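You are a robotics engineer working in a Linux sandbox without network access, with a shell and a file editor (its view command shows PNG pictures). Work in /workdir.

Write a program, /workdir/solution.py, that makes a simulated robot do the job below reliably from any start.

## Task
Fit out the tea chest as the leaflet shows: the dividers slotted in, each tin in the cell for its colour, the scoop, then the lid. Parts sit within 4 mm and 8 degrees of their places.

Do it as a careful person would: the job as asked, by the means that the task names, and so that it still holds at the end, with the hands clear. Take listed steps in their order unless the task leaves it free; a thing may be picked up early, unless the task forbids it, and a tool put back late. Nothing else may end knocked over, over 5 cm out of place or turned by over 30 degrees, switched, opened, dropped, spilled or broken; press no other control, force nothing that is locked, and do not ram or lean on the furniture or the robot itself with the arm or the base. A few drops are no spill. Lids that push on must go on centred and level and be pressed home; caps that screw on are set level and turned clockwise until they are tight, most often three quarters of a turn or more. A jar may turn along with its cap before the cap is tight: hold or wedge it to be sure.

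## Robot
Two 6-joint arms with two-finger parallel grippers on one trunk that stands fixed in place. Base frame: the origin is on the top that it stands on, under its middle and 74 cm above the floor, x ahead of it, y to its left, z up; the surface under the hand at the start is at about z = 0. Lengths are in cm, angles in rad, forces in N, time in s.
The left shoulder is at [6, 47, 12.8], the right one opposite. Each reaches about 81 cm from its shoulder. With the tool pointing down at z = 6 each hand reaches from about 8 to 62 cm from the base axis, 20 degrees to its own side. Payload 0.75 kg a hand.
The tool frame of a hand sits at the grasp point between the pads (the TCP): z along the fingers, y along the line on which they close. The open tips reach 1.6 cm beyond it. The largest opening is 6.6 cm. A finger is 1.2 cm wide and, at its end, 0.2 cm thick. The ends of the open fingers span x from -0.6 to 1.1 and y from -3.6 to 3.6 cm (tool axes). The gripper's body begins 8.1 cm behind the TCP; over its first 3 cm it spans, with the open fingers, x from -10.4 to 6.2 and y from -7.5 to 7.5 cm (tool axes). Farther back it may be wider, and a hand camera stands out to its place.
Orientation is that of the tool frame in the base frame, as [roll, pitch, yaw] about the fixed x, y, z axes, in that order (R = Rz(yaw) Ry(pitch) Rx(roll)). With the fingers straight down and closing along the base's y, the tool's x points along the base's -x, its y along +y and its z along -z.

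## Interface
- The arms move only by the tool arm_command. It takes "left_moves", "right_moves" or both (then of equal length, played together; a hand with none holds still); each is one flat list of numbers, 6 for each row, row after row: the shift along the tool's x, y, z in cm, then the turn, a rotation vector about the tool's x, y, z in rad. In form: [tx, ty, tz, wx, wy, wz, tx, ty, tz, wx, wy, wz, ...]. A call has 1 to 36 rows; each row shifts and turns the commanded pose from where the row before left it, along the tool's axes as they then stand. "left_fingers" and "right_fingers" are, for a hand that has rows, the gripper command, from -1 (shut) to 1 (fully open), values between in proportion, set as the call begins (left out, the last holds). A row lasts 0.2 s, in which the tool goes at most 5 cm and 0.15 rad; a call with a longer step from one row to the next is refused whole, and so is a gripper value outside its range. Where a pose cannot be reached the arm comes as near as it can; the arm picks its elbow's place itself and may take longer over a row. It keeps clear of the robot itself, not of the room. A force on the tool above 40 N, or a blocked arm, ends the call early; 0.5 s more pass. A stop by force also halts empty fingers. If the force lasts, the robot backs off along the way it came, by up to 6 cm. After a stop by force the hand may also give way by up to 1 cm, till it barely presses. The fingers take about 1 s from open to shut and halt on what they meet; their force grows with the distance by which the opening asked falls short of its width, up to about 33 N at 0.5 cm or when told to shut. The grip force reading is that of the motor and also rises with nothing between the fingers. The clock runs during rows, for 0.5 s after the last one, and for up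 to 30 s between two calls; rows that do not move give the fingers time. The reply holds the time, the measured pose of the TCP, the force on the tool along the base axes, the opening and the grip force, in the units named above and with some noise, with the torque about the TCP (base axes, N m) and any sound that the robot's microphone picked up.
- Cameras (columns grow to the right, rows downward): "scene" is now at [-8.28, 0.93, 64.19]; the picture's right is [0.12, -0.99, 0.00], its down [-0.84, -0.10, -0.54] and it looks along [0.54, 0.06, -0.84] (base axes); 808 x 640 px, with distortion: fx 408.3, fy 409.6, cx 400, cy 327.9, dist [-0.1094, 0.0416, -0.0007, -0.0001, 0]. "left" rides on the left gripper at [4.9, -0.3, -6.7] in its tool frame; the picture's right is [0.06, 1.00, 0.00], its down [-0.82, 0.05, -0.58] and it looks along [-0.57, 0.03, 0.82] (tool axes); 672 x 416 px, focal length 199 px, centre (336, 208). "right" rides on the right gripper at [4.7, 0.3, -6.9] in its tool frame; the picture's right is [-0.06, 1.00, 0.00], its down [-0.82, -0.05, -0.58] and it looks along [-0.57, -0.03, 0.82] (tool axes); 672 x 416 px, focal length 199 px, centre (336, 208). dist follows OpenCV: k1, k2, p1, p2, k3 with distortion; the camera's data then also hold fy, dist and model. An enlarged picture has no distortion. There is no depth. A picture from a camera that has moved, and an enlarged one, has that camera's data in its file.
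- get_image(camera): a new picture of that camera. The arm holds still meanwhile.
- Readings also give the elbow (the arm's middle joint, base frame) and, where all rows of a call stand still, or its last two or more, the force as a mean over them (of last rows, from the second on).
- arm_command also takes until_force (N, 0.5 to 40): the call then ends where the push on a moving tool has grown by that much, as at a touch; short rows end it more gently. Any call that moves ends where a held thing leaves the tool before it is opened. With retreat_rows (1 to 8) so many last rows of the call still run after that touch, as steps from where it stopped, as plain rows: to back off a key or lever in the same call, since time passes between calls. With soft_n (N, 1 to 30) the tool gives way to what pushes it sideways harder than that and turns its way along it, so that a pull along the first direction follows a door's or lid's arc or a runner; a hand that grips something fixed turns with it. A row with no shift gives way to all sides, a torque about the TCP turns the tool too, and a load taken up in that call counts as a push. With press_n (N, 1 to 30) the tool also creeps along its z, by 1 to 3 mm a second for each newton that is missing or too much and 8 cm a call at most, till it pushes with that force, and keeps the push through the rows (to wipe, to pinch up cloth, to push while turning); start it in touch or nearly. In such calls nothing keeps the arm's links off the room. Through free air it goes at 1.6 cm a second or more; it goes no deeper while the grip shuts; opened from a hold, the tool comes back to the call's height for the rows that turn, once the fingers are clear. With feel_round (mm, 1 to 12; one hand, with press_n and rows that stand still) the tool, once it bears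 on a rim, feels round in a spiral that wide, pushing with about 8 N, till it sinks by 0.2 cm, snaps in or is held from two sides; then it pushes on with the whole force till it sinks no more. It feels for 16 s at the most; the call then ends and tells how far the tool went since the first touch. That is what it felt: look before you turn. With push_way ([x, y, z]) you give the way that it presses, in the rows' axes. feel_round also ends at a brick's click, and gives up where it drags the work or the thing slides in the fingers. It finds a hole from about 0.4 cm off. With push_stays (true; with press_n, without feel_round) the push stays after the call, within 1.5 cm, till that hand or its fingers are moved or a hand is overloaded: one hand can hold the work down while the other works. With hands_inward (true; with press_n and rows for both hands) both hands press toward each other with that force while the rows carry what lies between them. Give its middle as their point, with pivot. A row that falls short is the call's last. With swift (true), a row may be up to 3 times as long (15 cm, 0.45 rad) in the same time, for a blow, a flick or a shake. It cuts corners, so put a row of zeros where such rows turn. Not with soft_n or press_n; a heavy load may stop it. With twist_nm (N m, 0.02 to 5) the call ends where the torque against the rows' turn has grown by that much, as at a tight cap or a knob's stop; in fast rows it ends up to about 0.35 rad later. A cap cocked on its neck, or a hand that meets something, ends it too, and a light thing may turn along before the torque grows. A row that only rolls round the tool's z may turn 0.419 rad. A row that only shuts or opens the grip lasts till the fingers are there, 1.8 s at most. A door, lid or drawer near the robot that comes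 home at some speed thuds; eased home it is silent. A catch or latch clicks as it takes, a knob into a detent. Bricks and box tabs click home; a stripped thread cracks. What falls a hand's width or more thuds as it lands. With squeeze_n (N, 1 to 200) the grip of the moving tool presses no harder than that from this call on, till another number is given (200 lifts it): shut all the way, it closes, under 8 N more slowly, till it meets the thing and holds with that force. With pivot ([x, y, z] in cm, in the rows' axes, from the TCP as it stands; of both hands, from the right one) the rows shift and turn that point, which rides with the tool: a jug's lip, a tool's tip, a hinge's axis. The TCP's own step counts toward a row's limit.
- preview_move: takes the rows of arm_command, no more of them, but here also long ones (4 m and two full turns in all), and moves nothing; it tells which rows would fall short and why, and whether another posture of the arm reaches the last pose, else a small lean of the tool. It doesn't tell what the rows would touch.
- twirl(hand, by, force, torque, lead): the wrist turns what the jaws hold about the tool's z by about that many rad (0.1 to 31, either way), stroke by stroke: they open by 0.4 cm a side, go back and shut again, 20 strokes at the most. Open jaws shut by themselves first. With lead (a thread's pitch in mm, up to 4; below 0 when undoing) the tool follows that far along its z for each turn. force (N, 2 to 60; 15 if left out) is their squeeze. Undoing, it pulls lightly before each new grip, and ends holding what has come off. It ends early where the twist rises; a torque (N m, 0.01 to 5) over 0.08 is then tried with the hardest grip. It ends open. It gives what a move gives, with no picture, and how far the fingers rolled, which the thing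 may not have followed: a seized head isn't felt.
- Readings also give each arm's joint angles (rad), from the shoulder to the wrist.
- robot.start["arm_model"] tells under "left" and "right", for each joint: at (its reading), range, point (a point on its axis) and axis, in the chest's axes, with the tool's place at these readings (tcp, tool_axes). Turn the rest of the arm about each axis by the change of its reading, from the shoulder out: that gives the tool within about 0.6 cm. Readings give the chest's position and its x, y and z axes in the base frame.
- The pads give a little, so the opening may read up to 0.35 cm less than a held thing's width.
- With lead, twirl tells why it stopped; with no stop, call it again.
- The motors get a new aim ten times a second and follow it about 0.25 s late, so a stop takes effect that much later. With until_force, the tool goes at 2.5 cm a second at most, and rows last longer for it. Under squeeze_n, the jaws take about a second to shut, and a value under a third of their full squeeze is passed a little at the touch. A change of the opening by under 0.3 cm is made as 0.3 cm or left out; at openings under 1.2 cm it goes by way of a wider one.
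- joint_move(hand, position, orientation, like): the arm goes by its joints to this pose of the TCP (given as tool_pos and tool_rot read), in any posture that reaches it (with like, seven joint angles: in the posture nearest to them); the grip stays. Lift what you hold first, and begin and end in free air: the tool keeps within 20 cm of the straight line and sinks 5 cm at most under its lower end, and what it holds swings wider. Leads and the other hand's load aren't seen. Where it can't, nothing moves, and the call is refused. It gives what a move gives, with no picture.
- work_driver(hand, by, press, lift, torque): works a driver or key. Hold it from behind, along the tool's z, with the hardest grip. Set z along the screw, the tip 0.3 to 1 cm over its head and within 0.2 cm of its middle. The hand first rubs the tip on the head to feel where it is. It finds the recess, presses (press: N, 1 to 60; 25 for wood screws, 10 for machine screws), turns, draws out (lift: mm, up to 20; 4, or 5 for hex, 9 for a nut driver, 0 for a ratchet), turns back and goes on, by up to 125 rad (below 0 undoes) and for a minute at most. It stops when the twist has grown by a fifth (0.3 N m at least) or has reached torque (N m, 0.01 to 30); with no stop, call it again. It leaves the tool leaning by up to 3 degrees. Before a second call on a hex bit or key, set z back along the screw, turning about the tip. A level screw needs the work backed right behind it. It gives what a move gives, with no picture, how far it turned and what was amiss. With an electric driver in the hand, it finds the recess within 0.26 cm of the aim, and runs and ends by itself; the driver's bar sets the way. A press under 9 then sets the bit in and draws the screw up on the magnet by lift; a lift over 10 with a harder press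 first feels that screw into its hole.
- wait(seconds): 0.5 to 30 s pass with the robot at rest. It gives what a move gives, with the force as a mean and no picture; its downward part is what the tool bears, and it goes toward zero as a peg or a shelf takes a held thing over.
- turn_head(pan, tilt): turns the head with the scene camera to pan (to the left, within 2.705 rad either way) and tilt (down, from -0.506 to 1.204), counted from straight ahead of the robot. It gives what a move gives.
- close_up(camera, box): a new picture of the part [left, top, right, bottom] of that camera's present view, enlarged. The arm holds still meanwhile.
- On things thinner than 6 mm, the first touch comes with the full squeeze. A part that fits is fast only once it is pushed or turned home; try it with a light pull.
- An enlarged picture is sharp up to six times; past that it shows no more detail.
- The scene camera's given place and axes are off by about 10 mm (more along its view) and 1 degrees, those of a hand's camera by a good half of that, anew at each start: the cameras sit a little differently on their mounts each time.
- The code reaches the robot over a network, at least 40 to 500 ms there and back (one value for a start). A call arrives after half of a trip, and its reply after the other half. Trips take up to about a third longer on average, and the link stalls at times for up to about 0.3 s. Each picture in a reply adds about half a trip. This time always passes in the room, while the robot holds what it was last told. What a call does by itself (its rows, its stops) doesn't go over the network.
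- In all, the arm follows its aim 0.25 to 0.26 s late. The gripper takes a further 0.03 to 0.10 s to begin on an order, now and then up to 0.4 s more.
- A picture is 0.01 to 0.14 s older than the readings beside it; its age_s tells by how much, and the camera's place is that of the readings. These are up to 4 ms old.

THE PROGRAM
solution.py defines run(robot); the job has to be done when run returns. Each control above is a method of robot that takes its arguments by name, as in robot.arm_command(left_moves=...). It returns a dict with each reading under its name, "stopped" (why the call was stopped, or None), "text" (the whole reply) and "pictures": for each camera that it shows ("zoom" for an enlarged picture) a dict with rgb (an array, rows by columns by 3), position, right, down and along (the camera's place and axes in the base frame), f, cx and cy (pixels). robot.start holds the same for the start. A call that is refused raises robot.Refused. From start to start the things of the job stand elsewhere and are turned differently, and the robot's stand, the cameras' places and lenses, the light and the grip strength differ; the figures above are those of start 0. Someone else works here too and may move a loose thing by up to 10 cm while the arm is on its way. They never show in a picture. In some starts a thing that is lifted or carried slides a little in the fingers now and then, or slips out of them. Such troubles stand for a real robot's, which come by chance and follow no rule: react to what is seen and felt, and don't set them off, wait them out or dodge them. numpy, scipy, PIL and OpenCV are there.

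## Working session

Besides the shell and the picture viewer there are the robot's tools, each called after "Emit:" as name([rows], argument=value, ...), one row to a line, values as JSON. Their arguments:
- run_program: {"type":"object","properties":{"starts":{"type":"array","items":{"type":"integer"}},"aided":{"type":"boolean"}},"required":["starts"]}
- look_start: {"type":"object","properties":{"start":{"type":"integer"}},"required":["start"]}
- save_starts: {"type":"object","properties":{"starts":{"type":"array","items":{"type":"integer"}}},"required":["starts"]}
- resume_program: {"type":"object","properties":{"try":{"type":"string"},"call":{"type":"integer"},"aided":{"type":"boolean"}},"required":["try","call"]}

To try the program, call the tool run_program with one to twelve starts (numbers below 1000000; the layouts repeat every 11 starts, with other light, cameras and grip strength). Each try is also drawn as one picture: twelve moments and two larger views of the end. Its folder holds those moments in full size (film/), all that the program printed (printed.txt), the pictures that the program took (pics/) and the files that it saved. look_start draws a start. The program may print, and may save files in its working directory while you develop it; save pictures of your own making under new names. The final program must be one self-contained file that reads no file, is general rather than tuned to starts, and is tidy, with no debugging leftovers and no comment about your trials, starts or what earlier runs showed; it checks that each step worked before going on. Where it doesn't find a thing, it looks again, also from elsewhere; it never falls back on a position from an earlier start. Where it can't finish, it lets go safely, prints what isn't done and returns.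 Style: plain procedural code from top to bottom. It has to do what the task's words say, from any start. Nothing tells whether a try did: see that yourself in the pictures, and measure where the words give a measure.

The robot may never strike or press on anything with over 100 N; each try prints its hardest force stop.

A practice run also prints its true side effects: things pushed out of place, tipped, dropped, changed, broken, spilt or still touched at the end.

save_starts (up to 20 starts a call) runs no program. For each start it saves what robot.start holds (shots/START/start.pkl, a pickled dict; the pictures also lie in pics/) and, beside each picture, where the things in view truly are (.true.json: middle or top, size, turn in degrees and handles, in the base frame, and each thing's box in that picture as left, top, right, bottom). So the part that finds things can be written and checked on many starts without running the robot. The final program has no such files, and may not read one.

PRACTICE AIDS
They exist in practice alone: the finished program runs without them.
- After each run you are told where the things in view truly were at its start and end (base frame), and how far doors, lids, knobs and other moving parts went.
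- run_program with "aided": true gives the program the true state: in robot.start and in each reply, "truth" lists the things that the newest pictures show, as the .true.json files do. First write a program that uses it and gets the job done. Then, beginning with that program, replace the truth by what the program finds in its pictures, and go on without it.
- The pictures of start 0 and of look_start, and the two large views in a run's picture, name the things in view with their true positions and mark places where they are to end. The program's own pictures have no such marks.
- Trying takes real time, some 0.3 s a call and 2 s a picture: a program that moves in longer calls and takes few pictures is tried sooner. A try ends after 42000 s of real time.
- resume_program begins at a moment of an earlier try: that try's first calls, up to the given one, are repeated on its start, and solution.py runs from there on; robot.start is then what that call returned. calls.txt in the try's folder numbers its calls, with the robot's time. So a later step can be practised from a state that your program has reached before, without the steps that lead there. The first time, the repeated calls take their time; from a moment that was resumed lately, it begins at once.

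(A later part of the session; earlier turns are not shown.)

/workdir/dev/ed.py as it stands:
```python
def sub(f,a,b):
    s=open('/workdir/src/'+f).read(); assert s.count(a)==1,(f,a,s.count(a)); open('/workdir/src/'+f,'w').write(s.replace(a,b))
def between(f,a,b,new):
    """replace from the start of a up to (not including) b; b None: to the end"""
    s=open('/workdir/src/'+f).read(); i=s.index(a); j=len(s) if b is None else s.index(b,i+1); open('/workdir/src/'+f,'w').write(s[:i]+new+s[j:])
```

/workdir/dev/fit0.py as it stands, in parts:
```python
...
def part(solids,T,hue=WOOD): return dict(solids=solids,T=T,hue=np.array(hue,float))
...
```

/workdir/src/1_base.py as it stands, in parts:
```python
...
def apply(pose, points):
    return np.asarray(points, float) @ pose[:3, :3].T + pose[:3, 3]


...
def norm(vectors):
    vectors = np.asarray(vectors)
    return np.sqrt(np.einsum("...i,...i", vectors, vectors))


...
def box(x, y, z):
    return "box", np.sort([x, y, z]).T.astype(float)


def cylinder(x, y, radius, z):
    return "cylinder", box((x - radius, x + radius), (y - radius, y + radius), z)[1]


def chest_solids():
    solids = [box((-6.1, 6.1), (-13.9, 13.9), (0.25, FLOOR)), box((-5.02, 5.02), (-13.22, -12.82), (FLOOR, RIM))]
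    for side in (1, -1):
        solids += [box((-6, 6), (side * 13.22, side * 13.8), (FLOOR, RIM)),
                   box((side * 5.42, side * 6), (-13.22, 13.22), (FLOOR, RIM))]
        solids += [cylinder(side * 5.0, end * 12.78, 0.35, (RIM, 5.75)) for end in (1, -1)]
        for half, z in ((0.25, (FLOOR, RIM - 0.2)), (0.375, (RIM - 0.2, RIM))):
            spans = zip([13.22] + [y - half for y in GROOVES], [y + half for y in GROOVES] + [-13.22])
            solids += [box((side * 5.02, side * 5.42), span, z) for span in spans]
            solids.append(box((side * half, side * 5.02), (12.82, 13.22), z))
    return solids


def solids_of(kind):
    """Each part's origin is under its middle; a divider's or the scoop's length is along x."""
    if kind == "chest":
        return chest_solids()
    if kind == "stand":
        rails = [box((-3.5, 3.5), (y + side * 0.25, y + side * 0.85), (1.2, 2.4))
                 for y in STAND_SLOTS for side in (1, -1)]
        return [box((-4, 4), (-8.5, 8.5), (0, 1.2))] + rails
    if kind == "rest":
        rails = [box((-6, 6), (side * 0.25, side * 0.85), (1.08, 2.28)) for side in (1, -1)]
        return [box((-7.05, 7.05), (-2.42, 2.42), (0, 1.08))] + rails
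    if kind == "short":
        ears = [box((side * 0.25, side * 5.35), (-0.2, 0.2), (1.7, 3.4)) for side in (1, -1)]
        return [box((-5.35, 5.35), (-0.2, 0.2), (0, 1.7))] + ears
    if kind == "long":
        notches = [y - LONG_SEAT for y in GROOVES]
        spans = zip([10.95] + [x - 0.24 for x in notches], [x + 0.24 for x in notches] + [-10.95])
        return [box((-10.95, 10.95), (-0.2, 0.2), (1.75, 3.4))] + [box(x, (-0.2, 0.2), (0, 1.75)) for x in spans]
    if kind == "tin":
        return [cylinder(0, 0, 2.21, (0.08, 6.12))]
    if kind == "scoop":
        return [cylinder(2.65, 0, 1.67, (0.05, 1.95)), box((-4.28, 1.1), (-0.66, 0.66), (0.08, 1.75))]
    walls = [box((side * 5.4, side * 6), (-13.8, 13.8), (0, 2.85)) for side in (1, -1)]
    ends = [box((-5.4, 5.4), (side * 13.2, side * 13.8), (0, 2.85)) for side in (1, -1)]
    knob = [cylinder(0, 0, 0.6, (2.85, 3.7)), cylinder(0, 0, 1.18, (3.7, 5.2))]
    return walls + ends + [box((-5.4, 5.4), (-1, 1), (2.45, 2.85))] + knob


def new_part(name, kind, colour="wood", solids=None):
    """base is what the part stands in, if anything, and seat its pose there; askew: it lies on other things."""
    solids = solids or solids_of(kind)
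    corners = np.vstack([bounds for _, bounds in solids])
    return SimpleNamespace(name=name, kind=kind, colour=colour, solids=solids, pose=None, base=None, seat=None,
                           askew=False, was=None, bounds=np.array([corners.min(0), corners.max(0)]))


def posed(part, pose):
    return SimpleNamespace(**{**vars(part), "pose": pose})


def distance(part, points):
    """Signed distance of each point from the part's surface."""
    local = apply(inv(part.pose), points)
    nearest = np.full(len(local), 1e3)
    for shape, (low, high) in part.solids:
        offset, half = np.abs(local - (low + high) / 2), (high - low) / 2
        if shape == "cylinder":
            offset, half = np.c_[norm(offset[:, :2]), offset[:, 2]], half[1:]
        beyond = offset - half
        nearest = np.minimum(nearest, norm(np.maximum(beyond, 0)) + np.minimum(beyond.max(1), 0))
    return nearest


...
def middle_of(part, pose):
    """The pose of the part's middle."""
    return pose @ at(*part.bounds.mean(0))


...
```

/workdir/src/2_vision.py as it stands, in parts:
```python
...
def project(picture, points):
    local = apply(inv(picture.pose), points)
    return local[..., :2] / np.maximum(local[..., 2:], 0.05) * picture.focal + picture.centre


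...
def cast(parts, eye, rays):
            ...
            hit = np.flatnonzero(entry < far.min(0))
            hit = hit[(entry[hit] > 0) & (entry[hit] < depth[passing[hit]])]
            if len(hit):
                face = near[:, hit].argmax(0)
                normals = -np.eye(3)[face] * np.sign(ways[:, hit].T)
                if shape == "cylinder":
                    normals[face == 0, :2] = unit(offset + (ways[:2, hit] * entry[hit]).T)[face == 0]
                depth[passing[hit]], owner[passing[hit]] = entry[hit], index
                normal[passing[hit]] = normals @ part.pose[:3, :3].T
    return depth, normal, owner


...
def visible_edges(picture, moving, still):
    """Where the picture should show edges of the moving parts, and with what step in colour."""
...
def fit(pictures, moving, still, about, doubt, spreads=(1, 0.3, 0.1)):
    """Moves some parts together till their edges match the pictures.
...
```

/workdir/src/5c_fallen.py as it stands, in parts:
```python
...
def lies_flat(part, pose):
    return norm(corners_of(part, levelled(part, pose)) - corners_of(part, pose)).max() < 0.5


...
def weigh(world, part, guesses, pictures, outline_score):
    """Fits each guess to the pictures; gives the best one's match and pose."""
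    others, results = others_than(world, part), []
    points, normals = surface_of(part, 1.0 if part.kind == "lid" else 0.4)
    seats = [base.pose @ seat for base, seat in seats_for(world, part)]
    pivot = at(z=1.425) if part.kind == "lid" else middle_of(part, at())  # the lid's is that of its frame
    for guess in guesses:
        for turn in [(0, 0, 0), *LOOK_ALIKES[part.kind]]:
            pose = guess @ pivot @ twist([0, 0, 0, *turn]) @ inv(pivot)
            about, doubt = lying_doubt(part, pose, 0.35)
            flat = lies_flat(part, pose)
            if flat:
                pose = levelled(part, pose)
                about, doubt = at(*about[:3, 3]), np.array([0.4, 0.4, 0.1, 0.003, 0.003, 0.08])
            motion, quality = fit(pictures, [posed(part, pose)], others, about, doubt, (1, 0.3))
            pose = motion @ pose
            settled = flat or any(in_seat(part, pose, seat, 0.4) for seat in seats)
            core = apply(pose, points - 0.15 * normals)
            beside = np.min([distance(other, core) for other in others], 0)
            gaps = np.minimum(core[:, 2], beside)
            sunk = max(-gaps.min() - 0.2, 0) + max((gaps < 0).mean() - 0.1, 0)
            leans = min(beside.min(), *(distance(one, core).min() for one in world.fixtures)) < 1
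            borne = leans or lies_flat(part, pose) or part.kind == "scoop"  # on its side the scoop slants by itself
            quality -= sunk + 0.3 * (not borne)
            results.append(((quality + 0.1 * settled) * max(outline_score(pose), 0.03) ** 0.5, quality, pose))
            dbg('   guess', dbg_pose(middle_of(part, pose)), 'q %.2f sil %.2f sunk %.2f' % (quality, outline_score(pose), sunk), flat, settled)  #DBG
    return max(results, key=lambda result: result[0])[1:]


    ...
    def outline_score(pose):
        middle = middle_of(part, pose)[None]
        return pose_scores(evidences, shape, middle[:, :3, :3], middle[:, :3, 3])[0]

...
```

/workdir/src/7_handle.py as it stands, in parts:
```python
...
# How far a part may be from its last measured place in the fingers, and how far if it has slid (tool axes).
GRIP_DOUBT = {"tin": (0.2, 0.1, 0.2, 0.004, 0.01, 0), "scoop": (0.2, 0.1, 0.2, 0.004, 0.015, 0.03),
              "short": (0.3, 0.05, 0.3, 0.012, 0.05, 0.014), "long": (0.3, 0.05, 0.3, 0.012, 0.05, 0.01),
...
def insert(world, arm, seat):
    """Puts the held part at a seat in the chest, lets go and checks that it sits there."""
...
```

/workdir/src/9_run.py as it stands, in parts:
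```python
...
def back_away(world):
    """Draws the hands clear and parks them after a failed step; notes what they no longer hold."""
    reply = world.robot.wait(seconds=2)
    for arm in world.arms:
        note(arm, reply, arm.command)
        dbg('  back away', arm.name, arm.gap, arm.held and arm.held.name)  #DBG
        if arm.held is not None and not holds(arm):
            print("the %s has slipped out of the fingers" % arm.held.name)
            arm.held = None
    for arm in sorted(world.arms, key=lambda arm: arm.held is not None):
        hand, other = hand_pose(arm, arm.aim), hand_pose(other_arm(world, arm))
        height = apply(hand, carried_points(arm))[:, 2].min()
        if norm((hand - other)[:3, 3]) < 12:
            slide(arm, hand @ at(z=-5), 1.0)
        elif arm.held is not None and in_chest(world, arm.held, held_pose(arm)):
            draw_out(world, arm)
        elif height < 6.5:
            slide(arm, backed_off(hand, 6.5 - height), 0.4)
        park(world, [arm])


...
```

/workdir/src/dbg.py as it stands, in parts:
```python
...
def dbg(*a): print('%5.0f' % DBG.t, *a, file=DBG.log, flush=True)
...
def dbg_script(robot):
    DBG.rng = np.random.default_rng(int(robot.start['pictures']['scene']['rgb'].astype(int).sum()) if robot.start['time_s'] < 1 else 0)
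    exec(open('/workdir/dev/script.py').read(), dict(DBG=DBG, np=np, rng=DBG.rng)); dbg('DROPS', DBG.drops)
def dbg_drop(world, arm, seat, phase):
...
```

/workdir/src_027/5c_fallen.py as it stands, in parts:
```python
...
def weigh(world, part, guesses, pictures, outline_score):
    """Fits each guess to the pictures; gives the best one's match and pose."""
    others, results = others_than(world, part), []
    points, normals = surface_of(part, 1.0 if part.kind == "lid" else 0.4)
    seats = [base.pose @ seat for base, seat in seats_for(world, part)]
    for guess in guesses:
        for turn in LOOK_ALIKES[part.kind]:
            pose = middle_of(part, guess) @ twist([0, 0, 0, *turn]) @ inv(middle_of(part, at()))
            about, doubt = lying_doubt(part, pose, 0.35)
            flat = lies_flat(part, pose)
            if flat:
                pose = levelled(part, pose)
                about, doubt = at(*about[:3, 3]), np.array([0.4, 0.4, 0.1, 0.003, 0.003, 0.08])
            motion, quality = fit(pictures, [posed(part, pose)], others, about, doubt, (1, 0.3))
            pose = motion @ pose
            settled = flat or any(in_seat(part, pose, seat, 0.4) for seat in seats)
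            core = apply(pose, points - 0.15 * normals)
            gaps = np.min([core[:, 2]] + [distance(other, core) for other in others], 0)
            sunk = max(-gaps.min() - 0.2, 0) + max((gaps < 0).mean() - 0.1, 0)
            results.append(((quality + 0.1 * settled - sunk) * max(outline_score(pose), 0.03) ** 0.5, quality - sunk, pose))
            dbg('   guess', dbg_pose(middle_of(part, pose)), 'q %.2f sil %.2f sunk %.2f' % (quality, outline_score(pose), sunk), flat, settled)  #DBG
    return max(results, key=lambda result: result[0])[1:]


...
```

View /tmp/f.png

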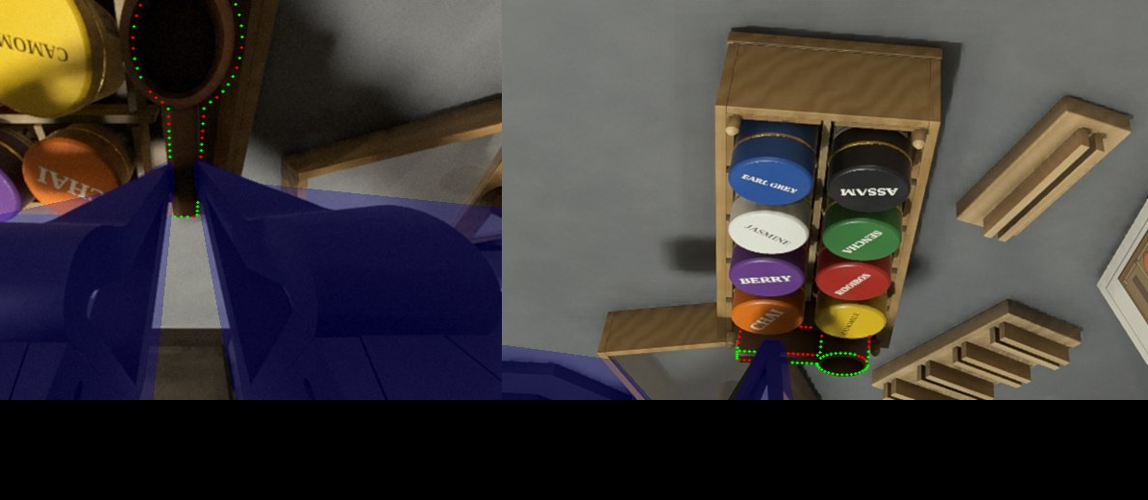

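```bash
cd /workdir && grep -n '"cylinder"' src/[0-9]*.py | cut -c1-110; for f in runs/0{1,2,3}*/printed.txt; do grep -A1 "held thing left" $f | grep -v "^--" | sed 's/trying again: stopped in//; s/: the held.*//' | tr '\n' ' ' | sed "s|^|${f:5:11} |; s/has slipped out of the fingers//g; s/$/\n/" | cut -c1-150; done; python3 - <<'EOF'
import sys; sys.path.insert(0,'/workdir/dev')
from ed import *
sub('1_base.py','''def chest_solids():''','''def hollow(x, y, radius, z):
    """A cylinder that stands for a dark hole: its faces count as turned away from the light."""
    return "hollow", cylinder(x, y, radius, z)[1]


def chest_solids():''')
sub('1_base.py','''        return [cylinder(2.65, 0, 1.67, (0.05, 1.95)), box((-4.28, 1.1), (-0.66, 0.66), (0.08, 1.75))]
''','''        bowl = [cylinder(2.65, 0, 1.67, (0.05, 1.95)), hollow(2.65, 0, 1.4, (1.5, 1.951))]
        return bowl + [box((-4.28, 1.1), (-0.66, 0.66), (0.08, 1.75))]
''')
for f in ('1_base.py','2_vision.py','5_survey.py'):
    s=open('src/'+f).read(); open('src/'+f,'w').write(s.replace('shape == "cylinder"','shape != "box"'))
sub('2_vision.py','''normal[passing[hit]] = normals @ part.pose[:3, :3].T''','''normal[passing[hit]] = normals @ part.pose[:3, :3].T * (-1 if shape == "hollow" else 1)''')
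sub('7_handle.py','''"scoop": (0.2, 0.1, 0.2, 0.004, 0.015, 0.03)''','''"scoop": (0.2, 0.07, 0.2, 0.004, 0.015, 0.01)''')
between('5c_fallen.py','''            flat = lies_flat(part, pose)''','''            if flat:''','''            leans = min(distance(other, apply(pose, points)).min() for other in others + world.fixtures) < 1
            flat = lies_flat(part, pose) or not leans and part.kind != "scoop"  # on its side the scoop slants by itself
''')
between('5c_fallen.py','''            beside = np.min(''','''            dbg('   guess''','''            gaps = np.min([core[:, 2]] + [distance(other, core) for other in others], 0)
            sunk = max(-gaps.min() - 0.2, 0) + max((gaps < 0).mean() - 0.1, 0)
            merit = (quality + 0.1 * settled - sunk) * max(outline_score(pose), 0.03) ** 0.5
            results.append((merit, quality - sunk, pose))
''')
EOF
python3 build.py; cat > /tmp/s2.py <<'EOF'
import sys; sys.path.insert(0,'/tmp')
from s import *
row=[]
for world,pics,pose in cases:
    pic=pics[0]; p=posed(new_part('scoop','scoop','brown'),pose)
    m,q=fit(pics,[p],[],pose,np.array([.3,.3,.05,.003,.003,.05]),(1,.3)); pose=m@pose; print(q)
    c=project(pic,middle_of(p,pose)[:3,3]); r=5*pic.focal/norm(pic.pose[:3,3]-pose[:3,3]); k=130/r
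    im=cv2.warpAffine(pic.rgb,np.array([[k,0,130-c[0]*k],[0,k,130-c[1]*k]]),(260,260),flags=cv2.INTER_CUBIC)
    for q in visible_edges(pic,[posed(p,pose)],[]).pixels: cv2.circle(im,tuple(((q-c)*k+130).round().astype(int).tolist()),1,(0,255,0),-1)
    row.append(im)
cv2.imwrite('/tmp/f.png',np.hstack(row)[...,::-1])
EOF
python3 /tmp/s2.py
```

```text
src/1_base.py:104:    return "cylinder", box((x - radius, x + radius), (y - radius, y + radius), z)[1]
src/1_base.py:166:        if shape == "cylinder":
src/2_vision.py:62:            if shape == "cylinder":
src/2_vision.py:75:                if shape == "cylinder":
src/5_survey.py:98:            if shape == "cylinder":
020_start2/ trying again: stopped (right hand) the short divider  
021_start24  row 5 (right hand) the lid  
021_start31  row 7 (left hand) the purple tin  
022_start35  row 6 (right hand) the scoop  
023_start39  row 18 (right hand) the short divider  
025_start41 trying again: stopped (right hand) the short divider  
027_start47  row 5 (left hand) the yellow tin   row 6 (left hand) the white tin  
028_start41  row 5 (left hand) the green tin  
028_start43  row 14 (left hand) the white tin  
029_start40  row 6 (left hand) the orange tin  
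034_start59  row 6 (left hand) the blue tin  
034_start62  row 5 (right hand) the lid  
034_start66  row 8 (right hand) the lid  
039_start65  row 6 (left hand) the orange tin  
2390 lines
0.7588652482269503
0.8486486486486486
0.8689655172413793
```

View /tmp/f.png

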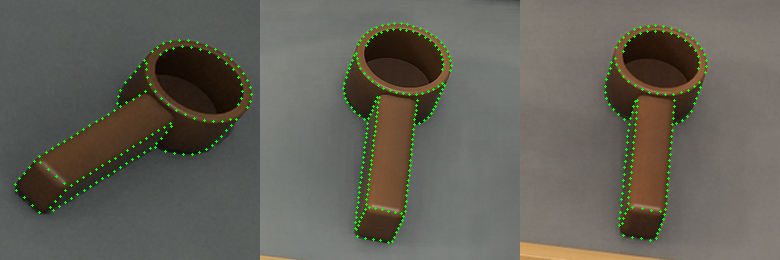

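```bash
cd /workdir && grep -n "SCOOP_RELEASE" src/*.py && cat dev/script.py && wc -l src/*.py && ls runs | tail -5
```

```text
src/7_handle.py:10:SCOOP_RELEASE = 0.45  # the open fingers are too thick to go right down into the scoop's cell
src/7_handle.py:329:        error = lower(world, arm, at(z=SCOOP_RELEASE * (part.kind == "scoop")) @ seat, 0.105 + 0.01 * attempt)
DBG.drops = {}; DBG.refind = ['white','black','scoop','lid','stand','rest','short','long','chest','yellow','red','green','orange','purple','blue']
   236 src/1_base.py
   247 src/2_vision.py
    93 src/3_search.py
   293 src/4_arm.py
   315 src/5_survey.py
   317 src/5c_fallen.py
   270 src/6_plan.py
   352 src/7_handle.py
   149 src/9_run.py
   102 src/dbg.py
  2374 total
038_start64
038_start65
039_start65
039_start69
039_start70
```

```bash
cd /workdir && cat src/7_handle.py
```

```text
# ---------------------------------------------------------------- taking and placing

# Heights of a part's underside over the chest's: where it hangs free of all else, where it is lined
# up, and the stages of its way down.
FREE = {"short": 5.3, "long": 5.3, "tin": 7.6, "scoop": 7.6, "lid": 7.6}
MOUTH = {"short": 5.3, "long": 5.3, "tin": 5.35, "scoop": 5.5, "lid": 6.3}
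STAGES = {"short": (4.5,), "long": (3.8, 2.3), "tin": (3.8,), "scoop": (3.8,), "lid": ()}
# How far beyond each stage the hand aims, and by how much the part may stay short of it.
DEPTHS = {"short": (0.1, 0.22), "long": (0.1, 0.22), "tin": (-0.2, 1.1), "scoop": (-0.2, 0.7), "lid": (-0.05, 0.45)}
SCOOP_RELEASE = 0.45  # the open fingers are too thick to go right down into the scoop's cell
# How exactly each corner is lined up, along the chest's axes.
SLACK = {"short": (0.042, 0.09, 0.09), "long": (0.08, 0.06, 0.12), "tin": (0.1, 0.1, 0.1),
         "scoop": (0.1, 0.1, 0.4), "lid": (0.1, 0.1, 0.25)}
# How far a part may be from its last measured place in the fingers, and how far if it has slid (tool axes).
GRIP_DOUBT = {"tin": (0.2, 0.1, 0.2, 0.004, 0.01, 0), "scoop": (0.2, 0.07, 0.2, 0.004, 0.015, 0.01),
              "short": (0.3, 0.05, 0.3, 0.012, 0.05, 0.014), "long": (0.3, 0.05, 0.3, 0.012, 0.05, 0.01),
              "lid": (0.2, 0.2, 0.3, 0.02, 0.04, 0.04)}
SLID_DOUBT = (0.9, 0, 0.9, 0, 0.18, 0)


def held_pose(arm):
    return hand_pose(arm) @ arm.grip


def misplacement(part, pose, goal):
    """How far each corner of the part's underside is from where it should be."""
    if part.kind == "tin":
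        points = [[0, 0, 0], [0, 0, 3]]
    else:
        points = grid(*part.bounds.T[:2], (0,))
    return apply(pose, points) - apply(goal, points)


def watch(world, arm, anchor, beside=None, least=0.45):
    """Measures the chest, or another anchor, with the two far cameras and the hand against it; gives the pictures."""
    held = [] if arm.held is None else [posed(arm.held, held_pose(arm))]
    around = np.vstack([corners_of(part, part.pose) for part in [anchor, beside or anchor] + held])
    firm = [anchor] + [part for part in world.shorts + [world.long] if part.base is anchor]
    still = [part for part in world.parts if part.pose is not None and all(part is not one for one in firm)] + held
    doubt, far = np.array([0.15, 0.15, 0.03, 0.001, 0.001, 0.006]) * (1 if anchor is world.chest else 3), []
    for picture in (side_picture(world, other_arm(world, arm), around), scene_picture(world, around)):
        motion, quality = fit([picture], firm, still, anchor.pose, doubt, (1, 0.3))
        if quality > least:
            far.append((picture, motion @ anchor.pose))
    if far:
        set_pose(world, anchor, on_table(far[0][1]))
    elif anchor is world.chest:
        raise Trouble("the chest is not where it was")
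    for picture, seen in far:
        picture.pose = anchor.pose @ inv(seen) @ picture.pose
    view = hand_picture(world, arm)
    hand = hand_pose(arm)
    motion, quality = fit([view], firm, still, hand, np.repeat([0.25, 0.008], 3), (1, 0.3))
    if quality < 0.5 and not arm.sure:
        motion, quality = fit([view], firm, still, hand, np.repeat([0.8, 0.025], 3))
    if quality < 0.35 and not arm.sure:
        raise Trouble("the %s is not where it was" % anchor.name)
    if quality > 0.5 or not arm.sure:
        arm.drift, view.pose, arm.sure = inv(motion) @ arm.drift, inv(motion) @ view.pose, True
    return [view] + [picture for picture, _ in far]


def clamp(arm, keep):
    """Draws the held part's pose toward what the flat fingers allow; keep is the share of the rest that stays."""
    off = change_of(arm.grip @ arm.hold) * [1, keep, 1, keep, 1, 1 if arm.held.kind == "lid" else keep]
    arm.grip = twist(off) @ inv(arm.hold)


def measure_grip(world, arm, pictures, least):
    """Measures how the held part sits in the fingers; tells whether the match was at least so good."""
    clamp(arm, 0.75)
    part, hand, doubt = arm.held, hand_pose(arm), np.array(GRIP_DOUBT[arm.held.kind])
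    scene = pictures, [posed(part, hand @ arm.grip)], others_than(world), hand @ at(z=1.4)
    motion, quality = fit(*scene, doubt, (1, 0.3))
    if quality < 0.55:
        wider = fit(*scene, np.maximum(1.5 * doubt, SLID_DOUBT), (1, 1, 0.3, 0.1))
        if wider[1] > quality + 0.08:
            motion, quality = wider
    if quality >= least:
        arm.grip = inv(hand) @ motion @ hand @ arm.grip
    return quality >= least


def sight(world, arm, part, reach, least):
    """Measures a part with the hand's camera, and the hand's height by it; least is the match that it needs."""
    anchor = neighbour(world, part) if lies_deep(world, part) else None
    pictures = watch(world, arm, anchor, part) if anchor else [hand_picture(world, arm)]
    if part.base is world.chest:
        return
    whole = part.base or part
    about, doubt = lying_doubt(part, part.pose, reach / 2)
    if not part.askew:
        about = at(*whole.pose[:2, 3]) if whole.pose[2, 2] > 0.99 else at(*about[:2, 3])
        spin = part.kind == "tin" and abs(part.pose[2, 2]) > 0.99
        doubt = np.array([reach, reach, 0.1 + reach / 3, 0.003, 0.003, 0 if spin else 0.06 * reach])
    motion, quality = fit(pictures, group_at(world, whole, whole.pose), others_than(world, whole), about, doubt)
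    if quality < least:
        raise Trouble("the %s is not where it was" % part.name)
    if not part.askew:
        x, y, z, _, _, yaw = change_of(inv(about) @ motion @ about)
        arm.drift, motion = at(z=-z) @ arm.drift, about @ at(x, y, 0, yaw) @ inv(about)
    set_pose(world, whole, motion @ whole.pose)


def holds(arm):
    return max(arm.width - 0.38, 0.15) < arm.gap < arm.width + 0.3


def close_on(arm, part, pose, grasp):
    """Shuts the fingers on the part at this pose, and opens them again unless they hold it."""
    arm.width = grasp.width
    try:
        set_fingers(arm, 0)
        dbg('  gap', arm.gap, 'force', arm.reply[arm.name + '_grasp_force'], 'grip', dbg_pose(inv(hand_pose(arm)) @ pose))  #DBG
        if not holds(arm):
            raise Trouble("the fingers missed the " + part.name)
    except Trouble:
        set_fingers(arm, grasp.opening)
        slide(arm, hand_pose(arm, arm.aim) @ at(z=-2.5))
        raise
    arm.held, arm.hold, arm.grip = part, grasp.centred, inv(hand_pose(arm)) @ pose
    clamp(arm, 0)


def draw_out(world, arm):
    """Lifts the held part out of the chest by stages; puts it back and lets go if the chest comes along."""
    part, pose, start = arm.held, held_pose(arm), hand_pose(arm)
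    if part.kind in ("short", "long") and 0.9 < pose[2, 2] < 0.9998:  # it jams unless it comes upright
        feet = grid(part.bounds[:, 0], (0,), (0,))
        now, upright = apply(pose, feet), apply(on_table(pose), feet)
        shift = (now - upright)[now[:, 2].argmin()] + [0, 0, np.ptp(now[:, 2])]
        slide(arm, at(*shift) @ on_table(pose) @ inv(pose) @ start, 0.25)
    rise = max(MOUTH[part.kind] + 0.6 - corners_of(part, hand_pose(arm, arm.aim) @ arm.grip)[:, 2].min(), 0.5)
    count = int(rise / 2.5) + 1
    for _ in range(count):
        lift(arm, rise / count)
        try:
            watch(world, arm, world.chest, least=0.58)
        except Trouble:
            slide(arm, start, 0.3)
            set_fingers(arm, arm.width + 1.2)
            arm.held = None
            raise


def lies_deep(world, part):
    return part.base is world.chest or part.askew


def reach_down(world, arm, part, grasp):
    """Brings the open fingers down to their place on the part."""
    least, deep = 0.35 if world.tries else 0.55, lies_deep(world, part)
    top = max(corners_of(part, part.pose)[:, 2].max(), FREE[part.kind] - 0.5 if deep else 1.5)
    rise = min(top + 0.8 - apply(part.pose @ grasp.hold, [0, 0, 1.6])[2], 7.5)
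    travel(world, arm, backed_off(part.pose @ grasp.hold, rise + 2), grasp.opening)
    register_parked(world, other_arm(world, arm))
    sight(world, arm, part, 0.8, least)
    for _ in range(5):
        settle(arm, backed_off(part.pose @ grasp.hold, rise))
        sight(world, arm, part, 0.25, least - 0.08)
        error = change_of(inv(backed_off(part.pose @ grasp.hold, rise)) @ hand_pose(arm))
        dbg('  pick error', error[:3], np.degrees(error[3:]), 'at', part.pose[:2, 3], 'dz %.2f' % arm.drift[2, 3])  #DBG
        if norm(error[:3]) < 0.16 + 0.08 * part.askew and norm(error[3:]) < 0.015 + 0.04 * part.askew:
            break
    if norm(error[:3]) > 0.45:
        raise Trouble("the hand does not come to rest over the " + part.name)
    if deep:
        slide(arm, backed_off(part.pose @ grasp.hold, 0.6), until_force=15)
    glide(arm, need_joints(arm, part.pose @ grasp.hold @ at(z=grasp.press), arm.aim))
    error = change_of(inv(part.pose @ grasp.hold) @ hand_pose(arm))
    dbg('  down error', error[:3], np.degrees(error[3:]), 'force', arm.reply[arm.name + '_wrist_force'])  #DBG
    if norm(error[:3]) > 0.6:
        raise Trouble("the fingers met something beside the " + part.name)


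def drag(world, arm, part, grasp, spot):
    """Presses the shut fingertips on a flat part and draws it toward a spot; it has to be found anew after that."""
    shift = (spot - part.pose)[:3, 3]
    reach_down(world, arm, part, grasp)
    part.pose = None
    slide(arm, at(*shift) @ hand_pose(arm, arm.aim), 0.25)
    lift(arm, 3.0)


def pick(world, arm, part, grasp):
    """Takes the part with this grasp."""
    reach_down(world, arm, part, grasp)
    close_on(arm, part, part.pose, grasp)
    deep = lies_deep(world, part)
    at_chest = deep and neighbour(world, part) is world.chest
    part.pose, part.base, part.askew = None, None, False
    if at_chest:
        draw_out(world, arm)
    else:
        lift(arm, 4.5 if deep else 2.0)


def reach_to(arm, goal):
    """Brings the hand to a pose near by, in free air."""
    for _ in range(3):
        q = need_joints(arm, goal, arm.q)
        glide(arm, q)
        if norm((hand_pose(arm) - goal)[:3, 3]) < 0.25:
            break
        arm.bias = arm.bias + 0.8 * np.clip(q - arm.q, -0.02, 0.02)


def hand_over(world, move):
    """Holds the part out with the hand that picked it up, and takes it with the other."""
    giver, taker, part, hold = move.picker, move.placer, move.picker.held, move.take.hold
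    travel(world, giver, move.meetings[world.tries % len(move.meetings)] @ inv(giver.grip))
    measure_grip(world, giver, [hand_picture(world, giver)], 0.55)
    pose = held_pose(giver)
    travel(world, taker, pose @ hold @ at(z=-8), min(move.take.opening + 1, OPEN))
    for reach, back in ((0.35, 4.5), (0.2, 3.5), (0.12, 0)):
        view = hand_picture(world, taker)
        for hull in arm_hulls(giver):
            paint(view, view.blind, hull, 3)
        about, doubt = lying_doubt(part, pose, reach)
        motion, quality = fit([view], [posed(part, pose)], others_than(world), about, doubt * [1, 1, 1, 0.4, 0.4, 0.4])
        if quality > 0.55:
            pose = motion @ pose
        reach_to(taker, pose @ hold @ at(z=-back))
        dbg('  meet', 'q %.2f' % quality, dbg_pose(inv(held_pose(giver)) @ pose), 'miss', dbg_pose(inv(pose @ hold @ at(z=-back)) @ hand_pose(taker)))  #DBG
    close_on(taker, part, pose, move.take)
    giver.held = None
    set_fingers(giver, move.grasp.width + 1.8)
    slide(giver, hand_pose(giver, giver.aim) @ at(z=-8), 1.0)


def approach(arm, goal, run):
    """Settles the held part run above a pose and lowers it there."""
    hand = goal @ inv(arm.grip)
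    settle(arm, hand, run)
    return misplacement(arm.held, held_pose(arm), goal)


def seen_error(world, arm, spot):
    """How far the held part is from a pose in the chest, by all cameras and in the chest's axes."""
    if not measure_grip(world, arm, watch(world, arm, world.chest), 0.3):
        raise Trouble("the %s is not in the fingers as it should be" % arm.held.name)
    return misplacement(arm.held, inv(world.chest.pose) @ held_pose(arm), spot)


def line_up(world, arm, seat):
    """Brings the held part to the mouth of its seat."""
    part = arm.held
    mouth = at(z=MOUTH[part.kind] - seat[2, 3]) @ seat
    run, slack = FREE[part.kind] - MOUTH[part.kind], np.array(SLACK[part.kind])
    seen_error(world, arm, mouth)
    approach(arm, world.chest.pose @ at(z=run + 0.4) @ mouth, 0)
    for attempt in range(5):
        error = seen_error(world, arm, mouth)
        dbg('  seen error', error[[0, -1]].ravel(), 'grip', dbg_pose(arm.grip))  #DBG
        error[:, 2] -= error[:, 2].mean()
        if attempt and (np.abs(error) < slack * (0.8 + 0.2 * attempt)).all():
            break
        for again in range(4):
            error = approach(arm, world.chest.pose @ mouth, run) @ world.chest.pose[:3, :3]
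            dbg('  read error', error[[0, -1]].ravel())  #DBG
            if (np.abs(error[:, :2]) < slack[:2] * (0.8 + 0.2 * again)).all():
                break


def lower(world, arm, seat, aside):
    """Lowers the held part into its seat by stages. If it catches or is about to, gives how far off it is.

    aside: how far the long divider may be out of line before it meets the short ones' notches.
    """
    part = arm.held
    loose, (beyond, short) = part.kind in ("tin", "scoop"), DEPTHS[part.kind]
    for height in (*STAGES[part.kind], seat[2, 3]):
        stage, last = at(z=height - seat[2, 3]) @ seat, height == seat[2, 3]
        for push in range(2 if loose else 3):
            depth = held_pose(arm)[2, 3] - height + beyond
            if push == 0 and depth < 2:
                glide(arm, need_joints(arm, at(z=-depth) @ hand_pose(arm, arm.aim), arm.aim))
            else:
                lift(arm, -min(depth, 0.4) if push else -depth, 0.3)
            error = misplacement(part, inv(world.chest.pose) @ held_pose(arm), stage)
            felt = error  #DBG
            if not loose:
                error = seen_error(world, arm, stage)
            dbg('  stage %.1f' % height, 'felt', felt[[0, -1]].ravel(), 'seen', error[[0, -1]].ravel(), 'force', arm.reply[arm.name + '_wrist_force'])  #DBG
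            if part.kind == "short" and not last and np.ptp(error[:, 2]) > 0.35:
                return error
            if part.kind == "long" and DBG.blind and height > 3: DBG.blind += 1; aside = 9 if DBG.blind == 2 else aside  #DBG
            if part.kind == "long" and not last:
                if error[:, 2].max() > 0.32 or height > 3 and np.abs(error[:, 0]).max() > aside:
                    return error
            if error[:, 2].max() < (short if last else min(short, 0.5)):
                break
        else:
            return error
    return None


def let_go(arm, base, seat):
    """Opens the fingers and draws them up clear of the part, which stays at seat in base or on the table."""
    part = arm.held
    set_fingers(arm, arm.width + LEAVE[part.kind] - WIDTH[part.kind])
    part.base, part.seat, part.pose, arm.held = base, seat, seat if base is None else base.pose @ seat, None
    rise = max(part.pose[2, 3] + part.bounds[1, 2], FREE[part.kind]) + 0.8
    lift(arm, rise - apply(hand_pose(arm, arm.aim), [0, 0, 1.6])[2])


def set_down(world, arm, spot):
    """Puts the held part down on the table."""
    park(world, [other_arm(world, arm)])
    travel(world, arm, at(z=2) @ spot @ inv(arm.grip))
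    settle(arm, at(z=0.9) @ spot @ inv(arm.grip))
    slide(arm, at(z=-0.3) @ spot @ inv(arm.grip), 0.2)
    let_go(arm, None, spot)


def insert(world, arm, seat):
    """Puts the held part at a seat in the chest, lets go and checks that it sits there."""
    part, chest = arm.held, world.chest
    park(world, [other_arm(world, arm)])
    dbg_drop(world, arm, seat, 'travel')  #DBG
    travel(world, arm, at(z=FREE[part.kind] + 1.5 - seat[2, 3]) @ chest.pose @ seat @ inv(arm.grip))
    dbg_drop(world, arm, seat, 'hover')  #DBG
    register_parked(world, other_arm(world, arm))
    aim = at(y=-0.05 * (part.kind == "long")) @ seat
    if part.kind == "long": aim = aim @ DBG.skew  #DBG
    for attempt in range(7):
        line_up(world, arm, aim)
        dbg_drop(world, arm, seat, 'mouth')  #DBG
        error = lower(world, arm, at(z=SCOOP_RELEASE * (part.kind == "scoop")) @ seat, 0.105 + 0.01 * attempt)
        if part.kind == "long" and attempt == 0 and DBG.blind: aim = aim @ inv(DBG.skew)  #DBG
        if error is None:
            break
        if part.kind == "short":
            aim = at(x=0.03 * np.sign(seat[0, 0] * (error[0, 2] - error[-1, 2]))) @ aim
        if part.kind == "long":
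            skew = (error[-1, 0] - error[0, 0]) / np.ptp(part.bounds[:, 0])
            aim = at(x=-error[:, 0].mean() / 2) @ aim @ at(yaw=skew / 2)
        dbg('TROUBLE again', part.name, error[[0, -1]].ravel())  #DBG
        draw_out(world, arm)
    else:
        raise Trouble("the %s does not go into its place" % part.name)
    if part.kind == "scoop": dbg_tins(world, 'lowered'); dbg('TINS hand', dbg_pose(inv(chest.pose) @ hand_pose(arm)), arm.reply[arm.name + '_wrist_force'])  #DBG
    if part.kind == "scoop": set_fingers(arm, 1.8); dbg_tins(world, 'opened'); dbg('TINS hand', dbg_pose(inv(chest.pose) @ hand_pose(arm)), arm.reply[arm.name + '_wrist_force'])  #DBG
    let_go(arm, chest, seat)
    dbg_tins(world, part.name)  #DBG
    pictures = watch(world, arm, chest)
    play = {"tin": 0.15, "scoop": 0.15, "lid": 0.15}.get(part.kind, 0.04)
    doubt = np.array([play, play, 0.3, 0.015, 0.015, 0.1 * play * (part.kind != "tin")])
    motion, quality = fit(pictures, [part], others_than(world, part), part.pose, doubt, (1, 0.3))
    dbg('PLACED', part.name, 'q %.2f' % quality, dbg_pose(inv(part.pose) @ motion @ part.pose))  #DBG
    if quality < 0.3 or not in_seat(part, motion @ part.pose, part.pose, 0.6 if part.kind == "scoop" else 0.4):
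        raise Trouble("the %s does not sit in its place" % part.name)
```

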